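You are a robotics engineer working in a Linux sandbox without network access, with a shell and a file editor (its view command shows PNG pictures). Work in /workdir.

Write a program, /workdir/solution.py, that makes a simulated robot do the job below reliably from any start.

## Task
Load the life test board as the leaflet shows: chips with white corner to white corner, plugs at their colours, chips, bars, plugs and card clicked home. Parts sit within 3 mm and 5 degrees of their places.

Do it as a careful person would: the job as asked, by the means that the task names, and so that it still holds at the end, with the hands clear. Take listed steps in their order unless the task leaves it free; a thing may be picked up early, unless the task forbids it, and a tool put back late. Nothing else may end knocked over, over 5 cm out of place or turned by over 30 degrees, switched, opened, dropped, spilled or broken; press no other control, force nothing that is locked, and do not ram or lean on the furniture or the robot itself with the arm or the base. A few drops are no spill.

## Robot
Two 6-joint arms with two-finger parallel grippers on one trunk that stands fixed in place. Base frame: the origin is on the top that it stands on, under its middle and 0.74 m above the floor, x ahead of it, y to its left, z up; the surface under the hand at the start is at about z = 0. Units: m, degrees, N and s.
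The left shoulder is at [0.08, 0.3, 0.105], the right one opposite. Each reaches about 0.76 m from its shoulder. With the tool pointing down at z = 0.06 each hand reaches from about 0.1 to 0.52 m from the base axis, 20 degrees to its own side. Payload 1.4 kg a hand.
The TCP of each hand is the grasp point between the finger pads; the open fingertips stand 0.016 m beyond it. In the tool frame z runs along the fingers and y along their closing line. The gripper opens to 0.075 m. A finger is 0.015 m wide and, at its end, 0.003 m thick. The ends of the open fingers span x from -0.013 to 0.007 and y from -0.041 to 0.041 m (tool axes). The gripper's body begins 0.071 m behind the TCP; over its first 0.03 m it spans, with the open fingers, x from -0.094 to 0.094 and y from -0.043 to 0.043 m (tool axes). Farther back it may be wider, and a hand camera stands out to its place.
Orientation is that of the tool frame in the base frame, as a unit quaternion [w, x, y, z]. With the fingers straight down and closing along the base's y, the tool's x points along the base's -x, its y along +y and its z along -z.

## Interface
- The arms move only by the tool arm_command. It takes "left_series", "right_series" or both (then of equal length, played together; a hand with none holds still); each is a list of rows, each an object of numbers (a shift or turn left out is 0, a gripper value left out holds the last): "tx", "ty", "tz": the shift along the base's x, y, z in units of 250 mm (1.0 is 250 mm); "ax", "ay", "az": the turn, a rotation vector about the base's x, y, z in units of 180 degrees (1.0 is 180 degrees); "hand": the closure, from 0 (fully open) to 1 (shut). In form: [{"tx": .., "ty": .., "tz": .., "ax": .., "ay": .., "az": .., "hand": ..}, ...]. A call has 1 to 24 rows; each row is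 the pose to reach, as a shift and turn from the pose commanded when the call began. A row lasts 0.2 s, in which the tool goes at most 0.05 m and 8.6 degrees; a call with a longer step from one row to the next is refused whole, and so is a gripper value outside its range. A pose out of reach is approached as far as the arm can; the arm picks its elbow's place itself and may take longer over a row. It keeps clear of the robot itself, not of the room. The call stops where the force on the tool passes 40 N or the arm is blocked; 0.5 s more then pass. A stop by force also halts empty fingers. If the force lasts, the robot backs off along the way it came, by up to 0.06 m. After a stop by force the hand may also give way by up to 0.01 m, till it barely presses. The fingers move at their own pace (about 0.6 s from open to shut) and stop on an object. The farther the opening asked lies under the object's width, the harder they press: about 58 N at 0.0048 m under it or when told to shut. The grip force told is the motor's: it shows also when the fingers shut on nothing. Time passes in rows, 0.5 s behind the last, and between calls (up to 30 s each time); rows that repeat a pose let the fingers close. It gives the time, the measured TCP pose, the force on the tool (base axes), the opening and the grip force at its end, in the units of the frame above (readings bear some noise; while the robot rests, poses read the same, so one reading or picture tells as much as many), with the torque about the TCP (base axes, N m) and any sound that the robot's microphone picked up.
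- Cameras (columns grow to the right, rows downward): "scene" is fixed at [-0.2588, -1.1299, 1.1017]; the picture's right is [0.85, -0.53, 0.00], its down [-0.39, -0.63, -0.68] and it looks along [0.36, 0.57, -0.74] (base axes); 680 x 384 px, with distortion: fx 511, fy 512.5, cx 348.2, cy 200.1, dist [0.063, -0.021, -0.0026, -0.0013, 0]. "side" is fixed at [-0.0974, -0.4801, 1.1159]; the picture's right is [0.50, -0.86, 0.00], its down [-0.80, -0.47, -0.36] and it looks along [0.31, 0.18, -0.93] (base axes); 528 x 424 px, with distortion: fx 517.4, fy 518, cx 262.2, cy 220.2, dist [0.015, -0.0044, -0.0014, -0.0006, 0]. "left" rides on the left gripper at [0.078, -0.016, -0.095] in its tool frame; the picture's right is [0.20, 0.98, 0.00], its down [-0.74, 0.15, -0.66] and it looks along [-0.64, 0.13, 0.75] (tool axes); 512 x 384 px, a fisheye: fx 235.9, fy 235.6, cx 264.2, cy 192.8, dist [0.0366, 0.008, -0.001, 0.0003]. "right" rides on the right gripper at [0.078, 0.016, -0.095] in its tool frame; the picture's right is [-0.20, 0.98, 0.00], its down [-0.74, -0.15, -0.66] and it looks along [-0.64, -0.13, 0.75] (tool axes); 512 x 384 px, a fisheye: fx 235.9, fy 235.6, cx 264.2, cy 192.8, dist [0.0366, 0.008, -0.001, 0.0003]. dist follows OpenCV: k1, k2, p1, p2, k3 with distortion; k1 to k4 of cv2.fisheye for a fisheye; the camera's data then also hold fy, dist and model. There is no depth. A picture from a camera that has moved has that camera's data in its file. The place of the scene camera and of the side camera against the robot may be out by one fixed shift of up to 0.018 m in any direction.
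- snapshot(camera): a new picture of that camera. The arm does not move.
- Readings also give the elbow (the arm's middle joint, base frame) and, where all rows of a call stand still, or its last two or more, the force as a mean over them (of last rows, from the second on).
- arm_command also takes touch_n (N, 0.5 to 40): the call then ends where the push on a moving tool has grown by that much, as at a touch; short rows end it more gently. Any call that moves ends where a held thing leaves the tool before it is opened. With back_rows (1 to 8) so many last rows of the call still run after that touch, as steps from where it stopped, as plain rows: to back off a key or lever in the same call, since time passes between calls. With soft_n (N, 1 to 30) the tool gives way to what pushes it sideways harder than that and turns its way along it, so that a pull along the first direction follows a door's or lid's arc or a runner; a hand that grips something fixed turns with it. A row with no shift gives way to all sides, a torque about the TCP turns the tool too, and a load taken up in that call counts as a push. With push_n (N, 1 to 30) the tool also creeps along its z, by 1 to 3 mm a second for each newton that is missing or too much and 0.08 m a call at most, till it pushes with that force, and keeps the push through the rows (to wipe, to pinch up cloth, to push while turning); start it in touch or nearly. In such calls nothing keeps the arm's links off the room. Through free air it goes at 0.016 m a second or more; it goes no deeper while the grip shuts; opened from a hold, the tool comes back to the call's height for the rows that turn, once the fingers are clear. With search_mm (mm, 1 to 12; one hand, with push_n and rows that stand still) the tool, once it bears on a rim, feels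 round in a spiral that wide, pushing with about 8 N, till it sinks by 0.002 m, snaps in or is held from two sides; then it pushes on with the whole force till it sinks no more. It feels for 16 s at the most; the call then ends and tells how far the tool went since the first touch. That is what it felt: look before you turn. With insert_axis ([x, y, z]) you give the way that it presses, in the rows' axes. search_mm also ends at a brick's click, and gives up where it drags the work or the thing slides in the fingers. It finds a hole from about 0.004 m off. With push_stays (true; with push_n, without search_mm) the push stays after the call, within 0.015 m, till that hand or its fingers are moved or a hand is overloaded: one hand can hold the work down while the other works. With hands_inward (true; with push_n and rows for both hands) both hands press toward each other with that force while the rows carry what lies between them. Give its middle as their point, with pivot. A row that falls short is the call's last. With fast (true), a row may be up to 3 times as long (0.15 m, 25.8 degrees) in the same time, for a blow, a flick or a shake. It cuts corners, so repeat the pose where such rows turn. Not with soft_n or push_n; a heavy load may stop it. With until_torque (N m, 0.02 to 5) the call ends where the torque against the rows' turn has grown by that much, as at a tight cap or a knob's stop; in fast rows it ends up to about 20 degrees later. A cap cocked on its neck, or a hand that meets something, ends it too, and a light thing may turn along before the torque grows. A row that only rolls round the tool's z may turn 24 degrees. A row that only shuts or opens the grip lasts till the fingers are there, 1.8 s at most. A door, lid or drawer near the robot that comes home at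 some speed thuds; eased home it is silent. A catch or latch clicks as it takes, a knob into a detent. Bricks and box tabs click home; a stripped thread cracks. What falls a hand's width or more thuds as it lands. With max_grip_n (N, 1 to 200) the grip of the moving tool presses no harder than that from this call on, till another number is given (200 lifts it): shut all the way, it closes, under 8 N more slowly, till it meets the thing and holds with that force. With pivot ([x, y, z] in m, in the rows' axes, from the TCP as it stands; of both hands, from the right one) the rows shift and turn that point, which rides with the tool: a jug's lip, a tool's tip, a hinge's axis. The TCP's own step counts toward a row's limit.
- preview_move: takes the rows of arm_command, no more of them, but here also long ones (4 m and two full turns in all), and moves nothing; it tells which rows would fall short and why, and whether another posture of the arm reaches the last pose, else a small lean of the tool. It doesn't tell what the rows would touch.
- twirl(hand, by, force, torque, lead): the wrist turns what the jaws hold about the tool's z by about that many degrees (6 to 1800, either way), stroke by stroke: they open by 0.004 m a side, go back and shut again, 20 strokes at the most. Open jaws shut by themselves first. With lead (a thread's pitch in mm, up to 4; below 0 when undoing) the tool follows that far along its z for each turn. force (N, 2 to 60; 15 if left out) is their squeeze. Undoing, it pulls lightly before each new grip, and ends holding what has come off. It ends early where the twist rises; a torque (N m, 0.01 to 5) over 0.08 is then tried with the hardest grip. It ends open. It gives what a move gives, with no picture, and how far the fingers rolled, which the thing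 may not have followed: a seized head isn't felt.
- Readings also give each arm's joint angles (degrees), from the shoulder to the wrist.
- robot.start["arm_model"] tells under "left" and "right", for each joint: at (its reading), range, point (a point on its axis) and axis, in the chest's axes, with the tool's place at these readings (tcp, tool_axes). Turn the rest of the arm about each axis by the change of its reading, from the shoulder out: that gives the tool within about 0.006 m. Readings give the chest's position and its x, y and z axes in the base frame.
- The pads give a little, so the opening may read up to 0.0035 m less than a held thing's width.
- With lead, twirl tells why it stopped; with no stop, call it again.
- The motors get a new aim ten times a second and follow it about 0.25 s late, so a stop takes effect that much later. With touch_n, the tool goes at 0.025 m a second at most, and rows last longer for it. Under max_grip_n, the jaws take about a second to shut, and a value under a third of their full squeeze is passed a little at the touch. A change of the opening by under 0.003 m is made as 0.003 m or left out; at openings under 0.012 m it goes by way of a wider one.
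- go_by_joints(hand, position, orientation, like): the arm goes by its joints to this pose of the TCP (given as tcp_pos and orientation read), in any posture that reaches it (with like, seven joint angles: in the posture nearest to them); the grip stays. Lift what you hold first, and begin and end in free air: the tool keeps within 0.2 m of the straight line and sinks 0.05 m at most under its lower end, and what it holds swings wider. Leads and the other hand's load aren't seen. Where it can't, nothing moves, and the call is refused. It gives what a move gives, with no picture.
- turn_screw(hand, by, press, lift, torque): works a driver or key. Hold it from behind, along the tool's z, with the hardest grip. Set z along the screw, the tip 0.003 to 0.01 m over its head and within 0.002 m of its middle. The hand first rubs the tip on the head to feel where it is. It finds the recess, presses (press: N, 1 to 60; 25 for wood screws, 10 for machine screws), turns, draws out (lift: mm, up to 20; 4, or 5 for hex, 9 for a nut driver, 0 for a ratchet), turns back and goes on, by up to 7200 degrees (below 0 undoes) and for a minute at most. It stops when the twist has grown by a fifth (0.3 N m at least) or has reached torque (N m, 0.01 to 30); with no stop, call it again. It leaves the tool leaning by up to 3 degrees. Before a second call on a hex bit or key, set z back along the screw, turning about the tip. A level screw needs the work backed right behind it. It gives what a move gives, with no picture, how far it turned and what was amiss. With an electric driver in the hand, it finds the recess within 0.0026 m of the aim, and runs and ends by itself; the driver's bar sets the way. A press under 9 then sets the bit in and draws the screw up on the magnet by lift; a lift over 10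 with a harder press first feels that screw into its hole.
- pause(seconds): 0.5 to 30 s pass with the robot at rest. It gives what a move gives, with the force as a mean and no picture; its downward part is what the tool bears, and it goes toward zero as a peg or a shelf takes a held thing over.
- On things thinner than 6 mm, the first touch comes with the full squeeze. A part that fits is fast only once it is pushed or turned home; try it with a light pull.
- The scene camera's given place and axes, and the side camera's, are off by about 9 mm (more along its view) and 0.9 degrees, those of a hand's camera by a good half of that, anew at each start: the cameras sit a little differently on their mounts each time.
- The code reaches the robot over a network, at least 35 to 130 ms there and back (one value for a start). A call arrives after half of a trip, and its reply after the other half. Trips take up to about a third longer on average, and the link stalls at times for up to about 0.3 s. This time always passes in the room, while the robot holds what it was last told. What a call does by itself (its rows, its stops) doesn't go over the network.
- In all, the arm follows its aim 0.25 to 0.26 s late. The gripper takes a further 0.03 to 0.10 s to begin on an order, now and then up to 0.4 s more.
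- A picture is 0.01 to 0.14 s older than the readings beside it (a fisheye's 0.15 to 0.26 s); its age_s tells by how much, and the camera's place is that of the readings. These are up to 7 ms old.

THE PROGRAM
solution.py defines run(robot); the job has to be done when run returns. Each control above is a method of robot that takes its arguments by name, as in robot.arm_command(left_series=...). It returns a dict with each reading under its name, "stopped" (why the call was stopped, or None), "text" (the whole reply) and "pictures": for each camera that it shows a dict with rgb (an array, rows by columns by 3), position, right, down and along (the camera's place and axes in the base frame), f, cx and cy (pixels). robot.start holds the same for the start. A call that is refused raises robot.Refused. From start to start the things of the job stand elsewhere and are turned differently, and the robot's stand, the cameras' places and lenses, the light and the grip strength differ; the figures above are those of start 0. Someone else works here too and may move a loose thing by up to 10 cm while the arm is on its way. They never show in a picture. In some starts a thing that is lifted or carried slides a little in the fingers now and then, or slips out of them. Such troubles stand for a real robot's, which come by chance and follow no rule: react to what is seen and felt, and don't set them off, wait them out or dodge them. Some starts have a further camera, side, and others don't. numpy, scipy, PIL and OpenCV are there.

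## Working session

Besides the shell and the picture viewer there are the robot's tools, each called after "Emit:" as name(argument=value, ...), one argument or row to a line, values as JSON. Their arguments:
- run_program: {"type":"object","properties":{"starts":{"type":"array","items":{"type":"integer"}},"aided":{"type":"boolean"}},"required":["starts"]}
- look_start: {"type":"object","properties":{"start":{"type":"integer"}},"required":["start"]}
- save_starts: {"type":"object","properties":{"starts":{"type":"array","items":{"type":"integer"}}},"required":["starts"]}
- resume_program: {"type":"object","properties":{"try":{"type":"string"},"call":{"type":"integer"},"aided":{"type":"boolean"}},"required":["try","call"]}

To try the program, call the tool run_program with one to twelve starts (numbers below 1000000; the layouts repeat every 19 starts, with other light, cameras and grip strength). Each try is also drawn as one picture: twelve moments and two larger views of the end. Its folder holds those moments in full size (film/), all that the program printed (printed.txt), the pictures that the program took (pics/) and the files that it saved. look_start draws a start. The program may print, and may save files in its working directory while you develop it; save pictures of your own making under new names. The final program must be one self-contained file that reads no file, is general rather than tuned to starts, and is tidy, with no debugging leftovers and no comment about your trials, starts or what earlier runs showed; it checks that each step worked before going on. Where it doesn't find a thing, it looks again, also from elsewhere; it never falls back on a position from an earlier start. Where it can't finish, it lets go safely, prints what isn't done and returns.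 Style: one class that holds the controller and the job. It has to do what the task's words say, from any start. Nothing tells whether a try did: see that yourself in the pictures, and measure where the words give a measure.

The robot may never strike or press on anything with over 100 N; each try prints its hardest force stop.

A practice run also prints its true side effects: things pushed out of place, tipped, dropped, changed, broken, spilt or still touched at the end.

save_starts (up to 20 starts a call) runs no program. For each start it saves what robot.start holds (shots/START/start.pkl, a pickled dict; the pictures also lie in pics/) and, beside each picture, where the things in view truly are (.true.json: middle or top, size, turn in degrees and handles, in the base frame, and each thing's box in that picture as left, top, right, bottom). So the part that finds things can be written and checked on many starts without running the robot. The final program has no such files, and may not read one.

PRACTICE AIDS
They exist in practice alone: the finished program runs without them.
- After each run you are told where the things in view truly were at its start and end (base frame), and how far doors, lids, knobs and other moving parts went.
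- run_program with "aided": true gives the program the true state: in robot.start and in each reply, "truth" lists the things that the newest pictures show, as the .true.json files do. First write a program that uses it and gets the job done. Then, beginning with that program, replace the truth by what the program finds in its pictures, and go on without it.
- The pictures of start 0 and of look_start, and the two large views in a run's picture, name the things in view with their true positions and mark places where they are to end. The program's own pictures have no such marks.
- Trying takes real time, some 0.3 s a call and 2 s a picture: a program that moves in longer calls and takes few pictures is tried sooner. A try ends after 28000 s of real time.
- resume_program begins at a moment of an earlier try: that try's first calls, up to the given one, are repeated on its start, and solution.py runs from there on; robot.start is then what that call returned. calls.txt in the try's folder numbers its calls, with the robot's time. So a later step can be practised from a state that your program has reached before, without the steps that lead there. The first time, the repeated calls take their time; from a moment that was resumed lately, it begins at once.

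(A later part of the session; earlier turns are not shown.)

View /workdir/tmp/a.png

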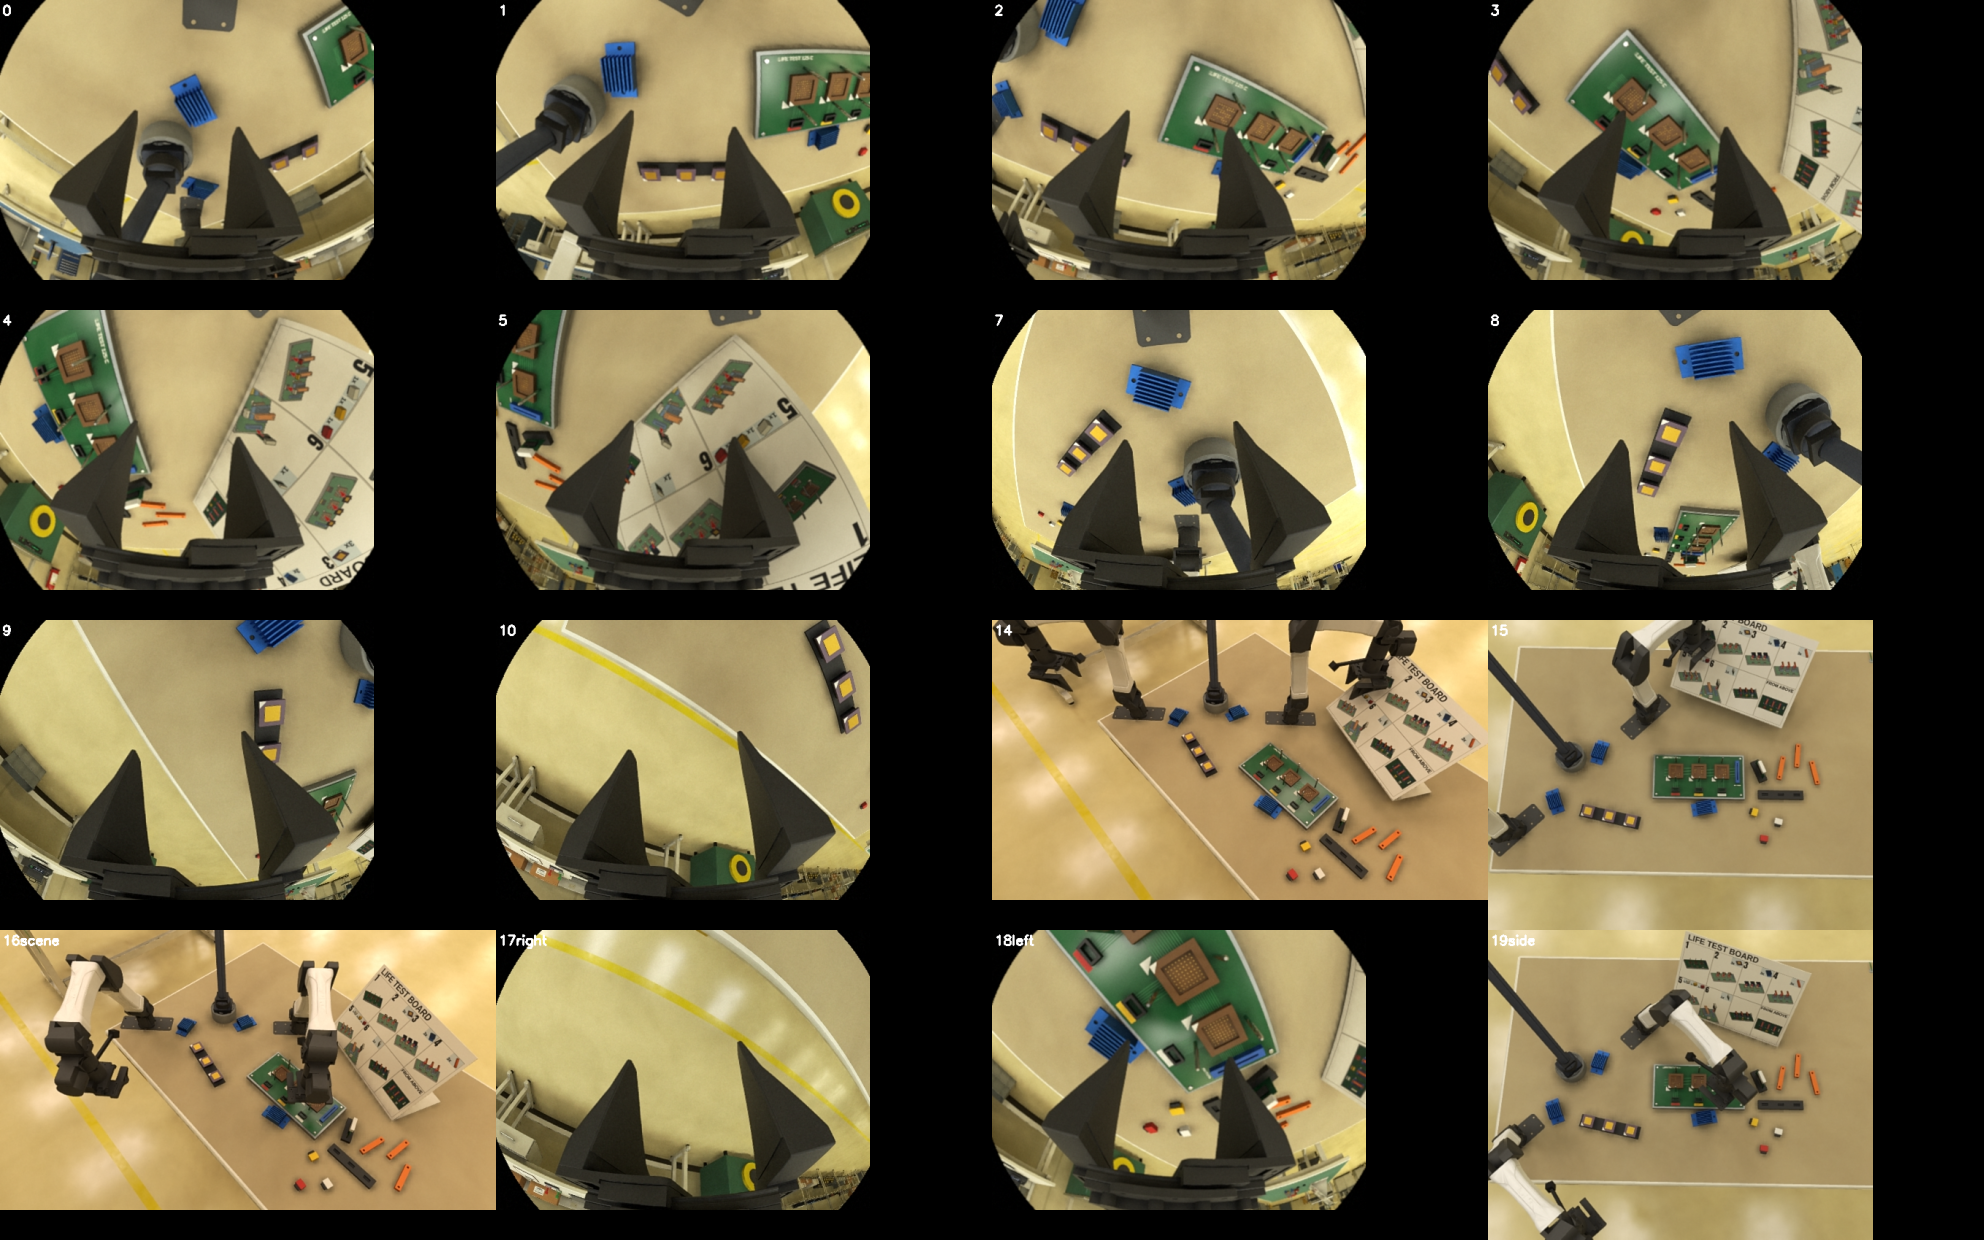

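```bash
cd /workdir && ls -la . src dev && cat src/a_geom.py src/b_solid.py src/c_models.py
```

```text
.:
total 84
drwxr-xr-x 10 agent agent  4096 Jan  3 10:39 .
drwxr-xr-x 22 root  root   4096 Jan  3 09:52 ..
drwxr-xr-x  2 agent agent  4096 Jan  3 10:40 dev
-rw-r--r--  1 agent agent   630 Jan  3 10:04 mont.py
drwxr-xr-x  3 agent agent  4096 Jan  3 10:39 old
drwxr-xr-x  2 agent agent  4096 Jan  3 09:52 pics
-rw-r--r--  1 agent agent  1292 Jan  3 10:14 pre.py
drwxr-xr-x 22 agent agent  4096 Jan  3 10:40 runs
drwxr-xr-x 21 agent agent  4096 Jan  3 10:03 shots
-rw-r--r--  1 agent agent 29250 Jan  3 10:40 solution.py
drwxr-xr-x  2 agent agent  4096 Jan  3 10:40 src
drwxr-xr-x  3 agent agent  4096 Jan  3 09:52 start0
drwxr-xr-x  2 agent agent  4096 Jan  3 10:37 tmp
-rw-r--r--  1 agent agent   902 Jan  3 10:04 truth.py

dev:
total 64
drwxr-xr-x  2 agent agent 4096 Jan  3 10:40 .
drwxr-xr-x 10 agent agent 4096 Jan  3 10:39 ..
-rw-r--r--  1 agent agent 2271 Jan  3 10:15 ba.py
-rw-r--r--  1 agent agent 1424 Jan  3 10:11 cam0.py
-rw-r--r--  1 agent agent  535 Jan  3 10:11 crop.py
-rw-r--r--  1 agent agent 1006 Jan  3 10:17 crude.py
-rw-r--r--  1 agent agent 1532 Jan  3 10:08 e2.py
-rw-r--r--  1 agent agent 1011 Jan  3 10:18 e3.py
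-rw-r--r--  1 agent agent 1992 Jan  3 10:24 e4.py
-rw-r--r--  1 agent agent 1837 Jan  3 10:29 e5.py
-rw-r--r--  1 agent agent 1628 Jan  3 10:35 e6.py
-rw-r--r--  1 agent agent 1017 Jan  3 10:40 e7.py
-rw-r--r--  1 agent agent  761 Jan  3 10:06 kin.py
-rw-r--r--  1 agent agent 3992 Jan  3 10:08 lib0.py
-rw-r--r--  1 agent agent 2445 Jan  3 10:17 models.py
-rw-r--r--  1 agent agent  497 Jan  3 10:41 show.py

src:
total 44
drwxr-xr-x  2 agent agent  4096 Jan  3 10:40 .
drwxr-xr-x 10 agent agent  4096 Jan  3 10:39 ..
-rw-r--r--  1 agent agent  2965 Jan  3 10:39 a_geom.py
-rw-r--r--  1 agent agent  4950 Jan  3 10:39 b_solid.py
-rw-r--r--  1 agent agent  2784 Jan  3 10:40 c_models.py
-rw-r--r--  1 agent agent 10924 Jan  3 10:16 d_vision.py
-rw-r--r--  1 agent agent  3300 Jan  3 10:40 e_arm.py
-rw-r--r--  1 agent agent  3310 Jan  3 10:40 m_control.py
"""Loads the life test board: chips, heat sinks, clamp bars, load plugs and the pattern card.

Every part and the board have a shape model whose edges are fitted to the hand cameras' pictures. A part is
picked, regripped on the table if need be, lined up with its seat in the picture, felt in and pressed home.
Poses are 4 x 4 matrices in metres, angles are degrees, and shapes are given in millimetres.
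"""
from functools import lru_cache
from itertools import product
from types import SimpleNamespace as Record

import cv2
import numpy as np
from scipy.optimize import least_squares
from scipy.spatial import ConvexHull
from scipy.spatial.transform import Rotation

MM = 0.001
DEG = np.pi / 180


# ---------------------------------------------------------------- poses, singly or in stacks

def pose(rotation=np.eye(3), position=(0, 0, 0)):
    m = np.zeros(np.broadcast_shapes(np.shape(rotation)[:-2], np.shape(position)[:-1]) + (4, 4))
    m[..., :3, :3], m[..., :3, 3], m[..., 3, 3] = rotation, position, 1
    return m


def shift(x=0.0, y=0.0, z=0.0):
    return pose(position=np.stack(np.broadcast_arrays(x, y, z), -1))


def turn(axis, degrees):
    i, j = {"x": (1, 2), "y": (2, 0), "z": (0, 1)}[axis]
    angle = np.asarray(degrees) * DEG
    m = np.tile(np.eye(4), angle.shape + (1, 1))
    m[..., i, i] = m[..., j, j] = np.cos(angle)
    m[..., j, i], m[..., i, j] = np.sin(angle), -np.sin(angle)
    return m


def inverse(m):
    back = np.swapaxes(m[..., :3, :3], -1, -2)
    return pose(back, -(back @ m[..., :3, 3:])[..., 0])


def apply(m, points):
    """Points moved by a pose, or by each pose of a stack."""
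    moved = np.asarray(points) @ np.swapaxes(m[..., :3, :3], -1, -2)
    return moved + (m[..., None, :3, 3] if np.ndim(points) > 1 else m[..., :3, 3])


def unit(v):
    return v / (np.linalg.norm(v, axis=-1, keepdims=True) + 1e-12)


def from_twist(twist):
    """A pose from a shift and a rotation vector."""
    twist = np.array(twist, float)
    return pose(Rotation.from_rotvec(twist[..., 3:]).as_matrix(), twist[..., :3])


def to_twist(m):
    return np.concatenate([m[..., :3, 3], Rotation.from_matrix(m[..., :3, :3]).as_rotvec()], -1)


def between(first, second, shares):
    """Poses on the straight way from the first to the second."""
    return first @ from_twist(np.multiply.outer(shares, to_twist(inverse(first) @ second)))


def apart(first, second):
    """The distance and the angle between two poses."""
    twist = to_twist(inverse(first) @ second)
    return np.linalg.norm(twist[..., :3], axis=-1), np.linalg.norm(twist[..., 3:], axis=-1) / DEG


def spread(millimetres, degrees):
    """Standard deviations of a twist."""
    return np.r_[np.broadcast_to(millimetres, 3) * MM, np.broadcast_to(degrees, 3) * DEG]


def combinations(*ranges):
    """One array for each range, which together run through all their combinations."""
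    return [values.ravel() for values in np.meshgrid(*ranges, indexing="ij")]


# ---------------------------------------------------------------- shapes made of convex solids

def loft(first, second, paint):
    """The solid between two outlines with as many corners each."""
    first, second = np.array(first) * MM, np.array(second) * MM
    corners = np.r_[first, second]
    edges = list(zip(second, np.roll(second, -1, 0)))
    if np.abs(second - first).max() > 0.2 * MM:
        edges += list(zip(first, np.roll(first, -1, 0))) + list(zip(first, second))
    rim = np.vstack([np.linspace(a, b, 5) for a, b in edges])
    return Record(planes=np.unique(ConvexHull(corners).equations.round(8), axis=0), paint=paint, corners=corners,
                  edges=edges, rim=rim)


def prism(outline, bottom, top, paint):
    return loft(*([(x, y, z) for x, y in outline] for z in (bottom, top)), paint)


def box(x, y, width, depth, bottom, top, paint):
    outline = np.array([[-1, -1], [1, -1], [1, 1], [-1, 1]]) * (width / 2, depth / 2) + (x, y)
    return prism(outline, bottom, top, paint)


def disc(x, y, diameter, bottom, top, paint, sides=8):
    angles = (np.arange(sides) + 0.5) * 2 * np.pi / sides
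    radius = diameter / (1 + np.cos(np.pi / sides))
    return prism(np.c_[x + radius * np.cos(angles), y + radius * np.sin(angles)], bottom, top, paint)


def corner_mark(x, y, size, height):
    return prism([[x, y], [x + size, y], [x, y + size]], height, height + 0.05, "white")


def walls(x, y, outer, inner, bottom, top, paint):
    """Four walls round a pocket."""
    thick = (np.array(outer) - inner) / 2
    away = (np.array(outer) + inner) / 4
    return [solid for s in (-1, 1) for solid in (
        box(x + s * away[0], y, thick[0], inner[1], bottom, top, paint),
        box(x, y + s * away[1], outer[0], thick[1], bottom, top, paint))]


def shape(solids, spacing):
    """Solids joined for ray casting, with points every `spacing` millimetres along their edges."""
    points, tangents, owners = [np.zeros((0, 3))], [np.zeros((0, 3))], []
    for index, solid in enumerate(solids):
        for a, b in solid.edges if solid.paint != "hidden" else ():
            count = max(1, int(np.linalg.norm(b - a) / MM / spacing + 0.37))
            points.append(a + np.outer((np.arange(count) + 0.5) / count, b - a))
            tangents.append(np.tile(unit(b - a), (count, 1)))
            owners += [index] * count
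    centres = np.array([(s.corners.min(0) + s.corners.max(0)) / 2 for s in solids])
    corners = np.vstack([s.corners for s in solids])
    return Record(solids=solids, points=np.vstack(points), tangents=np.vstack(tangents), owners=np.array(owners),
                  centres=centres, corners=corners, middle=(corners.min(0) + corners.max(0)) / 2,
                  radii=np.array([np.linalg.norm(s.corners - c, axis=1).max() for s, c in zip(solids, centres)]))


def skin(solids, spacing):
    """Points about `spacing` millimetres apart over the faces of solids."""
    points = []
    for solid in solids:
        for a, b, c in solid.corners[ConvexHull(solid.corners).simplices]:
            count = int(max(np.linalg.norm(e) for e in (a - b, b - c, c - a)) / MM / spacing * 2) + 1
            u, v = (k / count for k in combinations(range(count + 1), range(count + 1)))
            points.append((a + np.outer(u, b - a) + np.outer(v, c - a))[u + v < 1.001])
    corners = np.vstack([solid.corners for solid in solids])
    points = np.vstack(points)
    first = np.unique(np.round(points / MM / spacing), axis=0, return_index=True)[1]
    return np.r_[np.unique(corners, axis=0), points[first]]


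def cast(scene, rays):
    """What rays from the camera meet first. `scene` lists (shape, pose in the camera's frame)."""
    count = len(rays)
    hit = Record(depth=np.full(count, np.inf), item=np.full(count, -1), solid=np.full(count, -1),
                 paint=np.full(count, -1), normal=np.zeros((count, 3)))
    for item, (body, place) in enumerate(scene):
        origin, local = -place[:3, 3] @ place[:3, :3], rays @ place[:3, :3]
        towards = body.centres - origin
        near = (towards ** 2).sum(1) - np.maximum(local @ towards.T, 0) ** 2 < body.radii ** 2
        for index in np.flatnonzero(near.any(0)):
            solid, chosen = body.solids[index], np.flatnonzero(near[:, index])
            slope = local[chosen] @ solid.planes[:, :3].T
            slope[np.abs(slope) < 1e-12] = 1e-12
            reach = -(solid.planes[:, :3] @ origin + solid.planes[:, 3]) / slope
            entering = np.where(slope < 0, reach, -np.inf)
            depth = entering.max(1)
            met = (depth > 0) & (depth < np.where(slope > 0, reach, np.inf).min(1)) & (depth < hit.depth[chosen])
            chosen = chosen[met]
            hit.depth[chosen], hit.item[chosen], hit.solid[chosen] = depth[met], item, index
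            hit.paint[chosen] = PAINT_CODES[solid.paint]
            hit.normal[chosen] = solid.planes[entering[met].argmax(1), :3] @ place[:3, :3].T
    return hit


# ---------------------------------------------------------------- what the things look like

GAMMA = 2.0
# Each paint has one or more shades: the middle and the width of its tone (see `tone`).
PAINTS = {
    "table": [((-0.05, 0, 0), (0.2, 0.035, 0.05))],
    "green": [((-0.9, -0.6, 0.0), (0.3, 0.2, 0.15)), ((-0.3, -0.3, -0.2), (0.2, 0.08, 0.08))],
    "metal": [((0.05, -0.15, -0.27), (0.25, 0.04, 0.06))],
    "brown": [((-0.65, 0.33, 0.08), (0.3, 0.08, 0.12))],
    "blue": [((-0.6, -0.65, -0.8), (0.5, 0.2, 0.2))],
    "dark": [((-1.2, -0.08, -0.2), (0.35, 0.06, 0.12))],
    "white": [((0.42, -0.08, -0.2), (0.15, 0.035, 0.06))],
    "red": [((-0.5, 0.95, -0.2), (0.3, 0.18, 0.12))],
    "yellow": [((-0.1, 0.13, 0.85), (0.3, 0.07, 0.22))],
    "orange": [((-0.2, 0.55, 0.45), (0.35, 0.09, 0.15))],
    "purple": [((-0.6, 0.1, -0.38), (0.25, 0.06, 0.08))],
}
PAINT_CODES = {name: code for code, name in enumerate(["hidden", "any", *PAINTS], -2)}

PCB = 17.6                      # the circuit board's face over the table
STATIONS = (-80, 0, 80)         # along the board
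SOCKET_Y, PLUG_Y, LABEL_Y, SLOT_X, POST_Y, POST_TOP = 16, -51, -66, 134, 35, PCB + 55


def board_shape():
    solids = [box(0, 0, 318, 158, 0, PCB - 1.8, "metal"), box(0, 0, 308, 148, PCB - 1.8, PCB, "green")]
    for x in STATIONS:
        solids += walls(x, SOCKET_Y, (51.6, 51.6), (35.2, 35.2), PCB, PCB + 9, "brown")
        solids += walls(x, PLUG_Y, (27.6, 15.8), (21.2, 9.2), PCB, PCB + 8, "dark")
        solids += [box(x, SOCKET_Y, 35.2, 35.2, PCB, PCB + 4.5, "brown"),
                   corner_mark(x - 25.8, SOCKET_Y - 25.8, 9.7, PCB + 9), corner_mark(x - 34, SOCKET_Y - 34, 15, PCB),
                   box(x, LABEL_Y, 30, 8, PCB, PCB + 0.05, "any")]
        solids += [disc(x, SOCKET_Y + y, 5.5, PCB, POST_TOP, "hidden") for y in (-POST_Y, POST_Y)]
    return shape(solids + walls(SLOT_X, SOCKET_Y, (13.6, 79.6), (3.2, 61.2), PCB, PCB + 10, "blue"), 3)


def finger_solids(sign, opening):
    """One finger in the tool's frame. Each section: z, back edge, gap, thickness at the front and at the back."""
    sections = [(16, -5.2, 0, 3, 3), (-11.2, -28.5, 0.6, 7.6, 4), (-49.3, -63, 3.4, 23.4, 8), (-60, -90, 3.4, 23.4, 8)]
    rings = [[(x, sign * (opening / 2 + y), z) for x, y in ((7.1, gap), (7.1, front), (edge, back), (edge, gap))]
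             for z, edge, gap, front, back in sections]
    return [loft(upper, lower, paint) for lower, upper, paint in zip(rings, rings[1:], ("dark", "dark", "hidden"))]


@lru_cache(maxsize=None)
def hand_shape(opening):
    """The gripper as its own camera sees it, at an opening in millimetres."""
    return shape(finger_solids(1, opening) + finger_solids(-1, opening) + [box(-42, 0, 100, 130, -130, -60, "hidden")], 2)


BOARD = board_shape()
```

```bash
cd /workdir && cat src/d_vision.py src/e_arm.py src/m_control.py pre.py truth.py
```

```text
# ---------------------------------------------------------------- pictures

def project(view, points):
    """Pixels of points given in the camera's frame."""
    x, y, z = points[..., 0], points[..., 1], points[..., 2]
    k = view.dist
    if view.fisheye:
        radius = np.hypot(x, y) + 1e-12
        angle = np.arctan2(radius, z)
        a2 = angle * angle
        scale = angle * (1 + a2 * (k[0] + a2 * (k[1] + a2 * (k[2] + a2 * k[3])))) / radius
        x, y = x * scale, y * scale
    else:
        x, y = x / np.maximum(z, 1e-3), y / np.maximum(z, 1e-3)
        r2 = np.minimum(x * x + y * y, 2.0)
        scale = 1 + r2 * (k[0] + r2 * (k[1] + r2 * k[4]))
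        x, y = (x * scale + 2 * k[2] * x * y + k[3] * (r2 + 2 * x * x),
                y * scale + 2 * k[3] * x * y + k[2] * (r2 + 2 * y * y))
    return np.stack([x, y], -1) * view.focal + view.centre


def rays_of(view, pixels):
    """Unit rays in the camera's frame through pixels."""
    aim = flat = (np.asarray(pixels, float) - view.centre) / view.focal
    for _ in range(7):
        if view.fisheye:
            angle = np.linalg.norm(flat, axis=-1, keepdims=True)
            rays = np.concatenate([unit(flat) * np.sin(angle), np.cos(angle)], -1)
        else:
            rays = unit(np.concatenate([flat, np.ones_like(flat[..., :1])], -1))
        flat = flat + 0.9 * (aim - (project(view, rays) - view.centre) / view.focal)
    return rays


def sample(image, pixels, method=cv2.INTER_LINEAR):
    """Values of an image at pixels in an array of any shape; nothing outside it."""
    flat = pixels.reshape(-1, 2).astype(np.float32)
    padded = np.r_[flat, np.zeros((1024 - len(flat) % 1024, 2), np.float32)].reshape(-1, 1024, 2)
    values = cv2.remap(image, padded, None, method)
    return values.reshape(-1, *image.shape[2:])[:len(flat)].reshape(*pixels.shape[:-1], *image.shape[2:])


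def tone(rgb, table):
    """Brightness, red against green and green against blue, all relative to the table's colour."""
    r, g, b = np.moveaxis(np.log(rgb / table + 0.06) - np.log(1.06), -1, 0)
    return np.stack([(r + g + b) / 3, r - g, g - b], -1)


def make_view(picture, place):
    """A picture ready for use, taken by a camera at `place`: each pixel has a share of each paint."""
    rgb = picture["rgb"].astype(np.float32)
    view = Record(rgb=rgb, place=place, focal=np.array([picture["f"], picture.get("fy", picture["f"])]),
                  centre=np.array([picture["cx"], picture["cy"]]), fisheye=picture.get("model") == "fisheye",
                  dist=np.array(picture.get("dist", np.zeros(5))), blockers=[])
    grid = np.stack(np.meshgrid(np.arange(rgb.shape[1]), np.arange(rgb.shape[0])), -1)
    view.usable = np.ones(rgb.shape[:2], np.float32)
    if view.fisheye:
        view.usable[np.linalg.norm(grid - view.centre, axis=-1) > 250] = 0
    view.usable[:2] = view.usable[-2:] = view.usable[:, :2] = view.usable[:, -2:] = 0
    smooth = cv2.GaussianBlur(rgb, (0, 0), 0.6)
    view.table = table_colour(view, smooth[::4, ::4], grid[::4, ::4])
    view.light = (rgb / np.float32(view.table[1])) ** GAMMA
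    tones = tone(smooth, view.table).astype(np.float32)
    shares = np.zeros((len(PAINTS),) + rgb.shape[:2], np.float32)
    for share, shades in zip(shares, PAINTS.values()):
        for middle, width in shades:
            share += (1 + (((tones - np.float32(middle)) / np.float32(width)) ** 2).sum(-1) / 6) ** -4.5
    view.shares = shares / (shares.sum(0) + np.float32(0.002))
    return view


def table_colour(view, rgb, pixels):
    """The commonest tan among the pixels that look at the work area."""
    rays = rays_of(view, pixels) @ view.place[:3, :3].T
    spots = view.place[:3, 3] - rays * (view.place[2, 3] / np.minimum(rays[..., 2:], -1e-3))
    tan = (np.abs(tone(rgb, np.array([1.14, 1, 0.65]) * rgb[..., 1:2] + 1e-3)[..., 1:]) < (0.12, 0.2)).all(-1)
    tan &= rgb[..., 1] > 55
    near = tan & (np.abs(spots[..., 0] - 0.25) < 0.25) & (np.abs(spots[..., 1]) < 0.7)
    colours = rgb[near if near.sum() > 100 else tan if tan.any() else ~tan]
    colour = np.median(colours, 0)
    for _ in range(3):
        close = (np.abs(tone(colours, colour)) < (0.2, 0.05, 0.08)).all(-1)
        colour = np.median(colours[close], 0) if close.any() else colour
    return colour


def share_of(view, paints, pixels):
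    """For each row of pixels, the share of that row's paint."""
    shares = np.zeros(pixels.shape[:-1], np.float32)
    for paint in np.unique(paints[paints >= 0]):
        shares[paints == paint] = sample(view.shares[paint], pixels[paints == paint])
    return shares


def visible_edges(view, body, place, others, clear=2.0):
    """The edge points of a shape that show as a lone step in the picture, with the paint on each side."""
    points = apply(place, body.points)
    pixels = project(view, points)
    along = project(view, points + 1e-4 * body.tangents @ place[:3, :3].T) - pixels
    chosen = np.flatnonzero((sample(view.usable, pixels) > 0.99) & (np.linalg.norm(along, axis=1) > 0.01))
    across = unit(along[chosen])[:, ::-1] * (1, -1)
    probes = pixels[chosen, None] + across[:, None] * np.array([-clear, -0.25, 0.25, clear])[:, None]
    hit = cast([(body, place)] + others + view.blockers, rays_of(view, probes.reshape(-1, 2)))
    depth, item, solid, paint = (v.reshape(-1, 4) for v in (hit.depth, hit.item, hit.solid, hit.paint))
    normal = hit.normal.reshape(-1, 4, 3)
    alike = (paint[:, 1:] == paint[:, :-1]) & (np.abs(normal[:, 1:] - normal[:, :-1]).sum(-1) < 0.3)
    distance = np.linalg.norm(points[chosen], axis=1)
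    own = (item[:, 1:3] == 0) & (solid[:, 1:3] == body.owners[chosen, None])
    good = (own & (np.abs(depth[:, 1:3] - distance[:, None]) < 0.015 * distance[:, None])).any(1)
    good &= (depth[:, 1:3].min(1) > 0.985 * distance) & (paint != -2).all(1) & ~alike[:, 1]
    return Record(index=chosen[good], paints=paint[good][:, 1:3], lone=(alike[:, 0] & alike[:, 2])[good])


def find_edges(view, pixels, across, edges, reach):
    """How far each edge lies from its pixel along `across`, and how clearly it shows there."""
    steps = np.arange(-reach - 2.5, reach + 2.6, 0.5)
    line = pixels[:, None] + across[:, None] * steps[:, None]
    offsets = steps[5:-5]

    def sides(profile):
        means = (profile[:, :-3] + profile[:, 1:-2] + profile[:, 2:-1] + profile[:, 3:]) / 4
        return means[:, :len(offsets)], means[:, -len(offsets):]

    if reach > 2:
        first = sides(share_of(view, edges.paints[:, 0], line))
        second = sides(share_of(view, edges.paints[:, 1], line))
        known = np.maximum((edges.paints >= 0).sum(1, keepdims=True), 1)
        score = (first[0] - first[1] + second[1] - second[0]) / known
        best = (score * np.exp(-0.5 * (offsets / reach) ** 2)).argmax(1)
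        return offsets[best], np.clip(score[np.arange(len(best)), best] - 0.15, 0, 0.5) * 2
    along = across[:, None, ::-1] * (1, -1)
    profile = sum(sample(view.light, line + k * along, cv2.INTER_CUBIC) for k in (-1, 0, 1)) / 3
    slope = profile[:, 6:-4] - profile[:, 4:-6] + profile[:, 7:-3] - profile[:, 3:-7]
    strength = np.linalg.norm(slope, axis=-1)
    best = (strength[:, 1:-1] * np.exp(-0.125 * (offsets[1:-1] / reach) ** 2)).argmax(1) + 1
    before, peak, after = (strength[np.arange(len(best)), best + k] for k in (-1, 0, 1))
    found = offsets[best] + 0.25 * (after - before) / np.maximum(2 * peak - before - after, 1e-6)
    clear = (peak >= before) & (peak >= after) & edges.lone
    level = np.linalg.norm(profile[np.arange(len(best)), best + 5], axis=-1) + 0.01
    return np.where(clear, found, 0), clear * np.clip((peak / level ** (1 - 1 / GAMMA) / GAMMA - 0.06) / 0.25, 0, 1)


def fit(view, body, place, sigma, others=(), reaches=(8, 6, 4, 3, 2, 2, 1.5), prior=None):
    """The pose in the camera's frame that lays a shape's edges on the picture's.

    It starts at `place` and is drawn towards `prior`, of which `sigma` is the spread in the shape's axes.
    """
    prior = place if prior is None else prior
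    edges, result = None, Record(place=place, matched=0.0, count=0, information=np.zeros((6, 6)))
    for step, reach in enumerate(reaches):
        if step % 2 == 0 or edges is None:
            edges = visible_edges(view, body, place, list(others))
        if len(edges.index) < 8:
            return result
        local, tangents = body.points[edges.index], body.tangents[edges.index]
        pixels = project(view, apply(place, local))
        moved = np.stack([project(view, apply(place, local + 1e-5 * e)) - pixels for e in np.eye(3)], -1) / 1e-5
        across = unit(np.einsum("nij,nj->ni", moved, tangents))[:, ::-1] * (1, -1)
        offsets, weights = find_edges(view, pixels, across, edges, reach)
        slope = np.einsum("ni,nij->nj", across, moved)
        jacobian = np.c_[slope, np.cross(local, slope)]
        gap, twist = to_twist(inverse(place) @ prior), np.zeros(6)
        noise = 0.5 if reach <= 2 else 0.35 * reach
        for scale in (3, 2, 1.4, 1, 1):
            errors = offsets - jacobian @ twist
            robust = weights / (1 + (errors / (scale * noise)) ** 2) ** 2 / noise ** 2
            information = jacobian.T @ (jacobian * robust[:, None])
            twist = np.linalg.solve(information + np.diag(sigma ** -2.0),
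                                    jacobian.T @ (robust * offsets) + gap / sigma ** 2)
        place = place @ from_twist(twist)
        agree = (np.abs(errors) < 0.8) & (weights > 0.1)
        telling = edges.lone & (edges.paints[:, 0] != edges.paints[:, 1])
        result = Record(place=place, matched=agree[telling].mean() if telling.any() else 0.0, count=agree.sum(),
                        information=information, edges=edges, pixels=pixels + across * offsets[:, None],
                        across=across, weights=weights, errors=errors)
    return result


def surface_spots(view, body, place, others=(), limit=400):
    """Points on the seen faces of a shape with their paints, and points just outside its outline."""
    pixels = project(view, apply(place, body.corners))
    low, high = pixels.min(0), pixels.max(0)
    rim = 0.12 * np.sqrt((high - low).prod()) + 1
    step = np.sqrt((high - low + 2 * rim).prod() / (2 * limit))
    grid = np.stack(np.meshgrid(*(np.arange(a - rim, b + rim, step) for a, b in zip(low, high))), -1)
    rays = rays_of(view, grid.reshape(-1, 2))
    hit = cast([(body, place)] + list(others), rays)
    inside = (hit.item == 0) & (hit.paint >= 0)
    size = 2 * int(round(rim / step)) + 1
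    around = cv2.dilate(inside.reshape(grid.shape[:2]).astype(np.uint8), np.ones((size, size), np.uint8))
    outside = (around.ravel() > 0) & (hit.item < 0)
    back = inverse(place)
    return Record(points=apply(back, rays[inside] * hit.depth[inside, None]), paints=hit.paint[inside],
                  outside=apply(back, rays[outside] * np.linalg.norm(apply(place, body.corners.mean(0)))))


# ---------------------------------------------------------------- the arms

SHOULDERS = {"left": np.array([0.06, 0.3, 0.105]), "right": np.array([0.06, -0.3, 0.105])}
JOINT_RANGE = np.array([[-146, -88, 2, -88, 2, -118], [146, 118, 175, 88, 178, 118]])
JOINT_FRICTION = np.array([0.2, 0.45, 0.38, 0.4, 0.38, 0.32])   # how far a moving joint trails its aim
UPPER_ARM, FOREARM, FOREARM_RISE, WRIST_DROP = 0.264, 0.245, 0.06, 0.074
DOWN = turn("y", 180)
FLANGE = DOWN @ shift(0.044, 0, 0.1663)


def links(side, angles):
    """The frames of the elbow, the wrist and the tool."""
    q = np.moveaxis(np.asarray(angles), -1, 0)
    shoulder = shift(*SHOULDERS[side]) @ turn("z", q[0]) @ shift(0.02) @ turn("y", q[1])
    elbow = shoulder @ shift(0, 0, UPPER_ARM) @ turn("y", q[2] - 90)
    wrist = elbow @ shift(FOREARM, 0, FOREARM_RISE) @ turn("y", q[3] - 90)
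    return elbow, wrist, wrist @ shift(0, 0, -WRIST_DROP) @ turn("x", 90 - q[4]) @ turn("z", -q[5]) @ FLANGE


def tool_at(side, angles):
    return links(side, angles)[2]


def angles_for(side, tool):
    """The joint angles that give a pose of the tool, and how far they stay from their limits."""
    flange = shift(*-SHOULDERS[side]) @ tool @ inverse(FLANGE)
    swing = np.arctan2(flange[..., 1, 3], flange[..., 0, 3]) / DEG
    m = turn("z", -swing) @ flange
    pitch = np.arctan2(m[..., 0, 2], m[..., 2, 2])
    out, up = m[..., 0, 3] + WRIST_DROP * np.sin(pitch) - 0.02, m[..., 2, 3] + WRIST_DROP * np.cos(pitch)
    lower = np.hypot(FOREARM, FOREARM_RISE)
    bend = np.arccos(np.clip((out ** 2 + up ** 2 - UPPER_ARM ** 2 - lower ** 2) / (2 * UPPER_ARM * lower), -1, 1))
    lift = (np.arctan2(out, up) - np.arctan2(lower * np.sin(bend), UPPER_ARM + lower * np.cos(bend))) / DEG
    elbow = (bend + np.arctan2(FOREARM_RISE, FOREARM)) / DEG
    angles = np.stack([swing, lift, elbow, pitch / DEG + 180 - lift - elbow,
                       90 + np.arcsin(np.clip(m[..., 1, 2], -1, 1)) / DEG,
                       -np.arctan2(m[..., 1, 0], m[..., 1, 1]) / DEG], -1)
    spare = np.minimum(angles - JOINT_RANGE[0], JOINT_RANGE[1] - angles).min(-1)
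    return angles, np.minimum(spare, (bend / DEG - 14) / 2)


def jacobian(side, angles, point=np.eye(4)):
    """Shift and turn in the base's axes of a point that rides with the tool, for a degree of each joint."""
    here = tool_at(side, angles) @ point
    moved = tool_at(side, angles + 0.01 * np.eye(6)) @ point
    turns = Rotation.from_matrix(moved[:, :3, :3] @ here[:3, :3].T).as_rotvec()
    return np.c_[moved[:, :3, 3] - here[:3, 3], turns].T / 0.01


def joint_errors(terms, angles):
    """True minus read joint angles: an offset for each joint, and the sag of four joints under the arm's weight."""
    q = np.moveaxis(angles, -1, 0) * DEG
    pitch, forearm = q[1] + q[2] + q[3] - np.pi, np.sin(q[1] + q[2])
    loads = np.stack([np.sin(q[1]) + 0.6 * forearm - 1, forearm - 1, -np.sin(pitch), -np.cos(q[4])], -1)
    errors = np.zeros(np.shape(angles)) + terms[:6]
    errors[..., 1:5] += terms[6:] * loads
    return errors


def hand_pose(position, yaw, pitch=0.0):
    """A tool pose: fingers down and camera behind them at no yaw; with pitch the fingers point ahead."""
    return pose(position=position) @ turn("z", yaw) @ turn("y", -np.asarray(pitch)) @ DOWN


# ---------------------------------------------------------------- the controller and the job

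class Trouble(Exception):
    """A step did not work as it should."""


class BoardLoader:
    def __init__(self, robot):
        self.robot, self.reading = robot, robot.start
        self.arms = [Record(side=side, terms=np.zeros(10), mount=None, aim=None, bias=np.zeros(6), held=None)
                     for side in SHOULDERS]

    # ------------------------------------------------------------ readings and commands

    def read_tool(self, arm):
        w, x, y, z = self.reading[arm.side + "_orientation"]
        return pose(Rotation.from_quat([x, y, z, w]).as_matrix(), self.reading[arm.side + "_tcp_pos"])

    def motor_angles(self, arm):
        """The joint readings, sharpened by the finer reading of the tool's position."""
        tool = self.read_tool(arm)
        angles = np.delete(self.reading[arm.side + "_joint angles"], 2)
        if arm.side == "left":
            angles = angles * (-1, 1, 1, 1, -1, -1) + (0, 0, 0, 0, 180, 0)
        angles = (2 * angles + angles_for(arm.side, tool)[0]) / 3
        slope = jacobian(arm.side, angles)[:3]
        gap = tool[:3, 3] - tool_at(arm.side, angles)[:3, 3]
        return angles + slope.T @ np.linalg.solve(slope @ slope.T + np.eye(3) * (3 * MM) ** 2, gap)

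    def angles(self, arm):
        motors = self.motor_angles(arm)
        return motors + joint_errors(arm.terms, motors)

    def tool(self, arm):
        return tool_at(arm.side, self.angles(arm))

    def opening(self, arm):
        return self.reading[arm.side + "_width"] / MM

    def send(self, arm, aims, opening=None, stride=0.035, **options):
        """Runs the motors' aim through the given joint angles, at most `stride` in a row."""
        steps = []
        for before, after in zip([arm.aim, *aims], aims):
            fine = tool_at(arm.side, np.linspace(before, after, 9))
            lengths, turns = apart(fine[:-1], fine[1:])
            count = int(8 * max(lengths.max() / stride, turns.max() / 7.5)) + 1
            steps += list(np.linspace(before, after, count + 1)[1:])
        grip = {} if opening is None else {"hand": float(np.clip(1 - opening / 75, 0, 1))}
        for first in range(0, len(steps), 24):
            batch, start = np.array(steps[first:first + 24]), tool_at(arm.side, arm.aim)
            tools = tool_at(arm.side, batch)
            moves = np.c_[(tools[:, :3, 3] - start[:3, 3]) / 0.25,
                          Rotation.from_matrix(tools[:, :3, :3] @ start[:3, :3].T).as_rotvec() / np.pi]
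            rows = [dict(zip(("tx", "ty", "tz", "ax", "ay", "az"), move), **grip) for move in moves.tolist()]
            self.reading = self.robot.arm_command(**{arm.side + "_series": rows}, **options)
            arm.aim = batch[-1]
            if self.reading["stopped"]:
                arm.aim = self.motor_angles(arm)
                return False
        return True

    def reset_aim(self, arm):
        """Makes the commanded pose known again, in free air."""
        arm.aim = self.motor_angles(arm)
        tool = tool_at(arm.side, arm.aim)
        x, y, z, w = Rotation.from_matrix(tool[:3, :3]).as_quat().tolist()
        self.reading = self.robot.go_by_joints(hand=arm.side, position=tool[:3, 3].tolist(), orientation=[w, x, y, z])


import sys,glob,pickle,time,json; sys.path.insert(0,'/workdir')
for _f in sorted(glob.glob('/workdir/src/[a-z]_*.py')): exec(compile(open(_f).read(),_f,'exec'))
from mont import mont
np.set_printoptions(precision=3,suppress=True,linewidth=170)
def camT(p):
    R=np.c_[p['right'],p['down'],p['along']]; U,_,V=np.linalg.svd(R); return pose(U@V,p['position'])
PCOL=dict(table=(150,130,90),green=(0,160,0),metal=(160,190,190),brown=(130,60,20),blue=(0,60,255),dark=(0,0,0),white=(255,255,255),red=(255,0,0),yellow=(255,255,0),orange=(255,130,0),purple=(200,0,200),paper=(200,200,160))
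def paintimg(v):
    C=np.array([PCOL[n] for n in PAINT_NAMES],float)
    return (np.einsum('khw,kc->hwc',v.shares,C)+(1-v.shares.sum(0))[...,None]*np.array([0,255,255])).astype(np.uint8)[:,:,::-1]
def draw(v,items,sc=2,im=None,others=()):
    if im is None: im=cv2.resize((255*(v.rgb[:,:,::-1]/255)**.8).astype(np.uint8),None,fx=sc,fy=sc,interpolation=cv2.INTER_CUBIC)
    for k,(b,pl) in enumerate(items):
        e=visible_edges(v,b,pl,[x for j,x in enumerate(items) if j!=k]+list(others))
        for u,l in zip(project(v,apply(pl,b.points[e.index])),e.lone):
            cv2.circle(im,tuple(int(t) for t in np.round(((u+.5)*sc-.5)*16)),14,(255,0,255) if l else (255,255,0),-1,cv2.LINE_AA,4)
    return im
import json,glob,sys
def truth(s):
    T={}
    for f in glob.glob(f'shots/{s}/pics/*.true.json'):
        for t in json.load(open(f))['things']:
            T[(t['name'],tuple(t['centre']))]=t
    return [T[k] for k in sorted(T)]
if __name__=='__main__':
  for s in range(19):
    print('---',s)
    T=truth(s)
    last=None;line=''
    for t in T:
        n=t['name'].replace(' load plug','').replace('ceramic ','').replace('board ','')
        if n!=last: line+=' | '+n+':'
        last=n
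        c=t['centre']
        line+=f" ({c[0]*1000:.0f},{c[1]*1000:.0f},y{t['yaw']:.0f}"+(f",t{t['tilt']}" if t['tilt'] else '')+")"
    print(line)
  names={}
  for s in range(19):
    for t in truth(s): names.setdefault(t['name'],set()).add((tuple(t['size']),tuple(t['foot_top_z']),tuple(k for k in t if k not in('name','centre','size','yaw','tilt','foot_top_z','box'))))
  for n in names: print(n,names[n])
```

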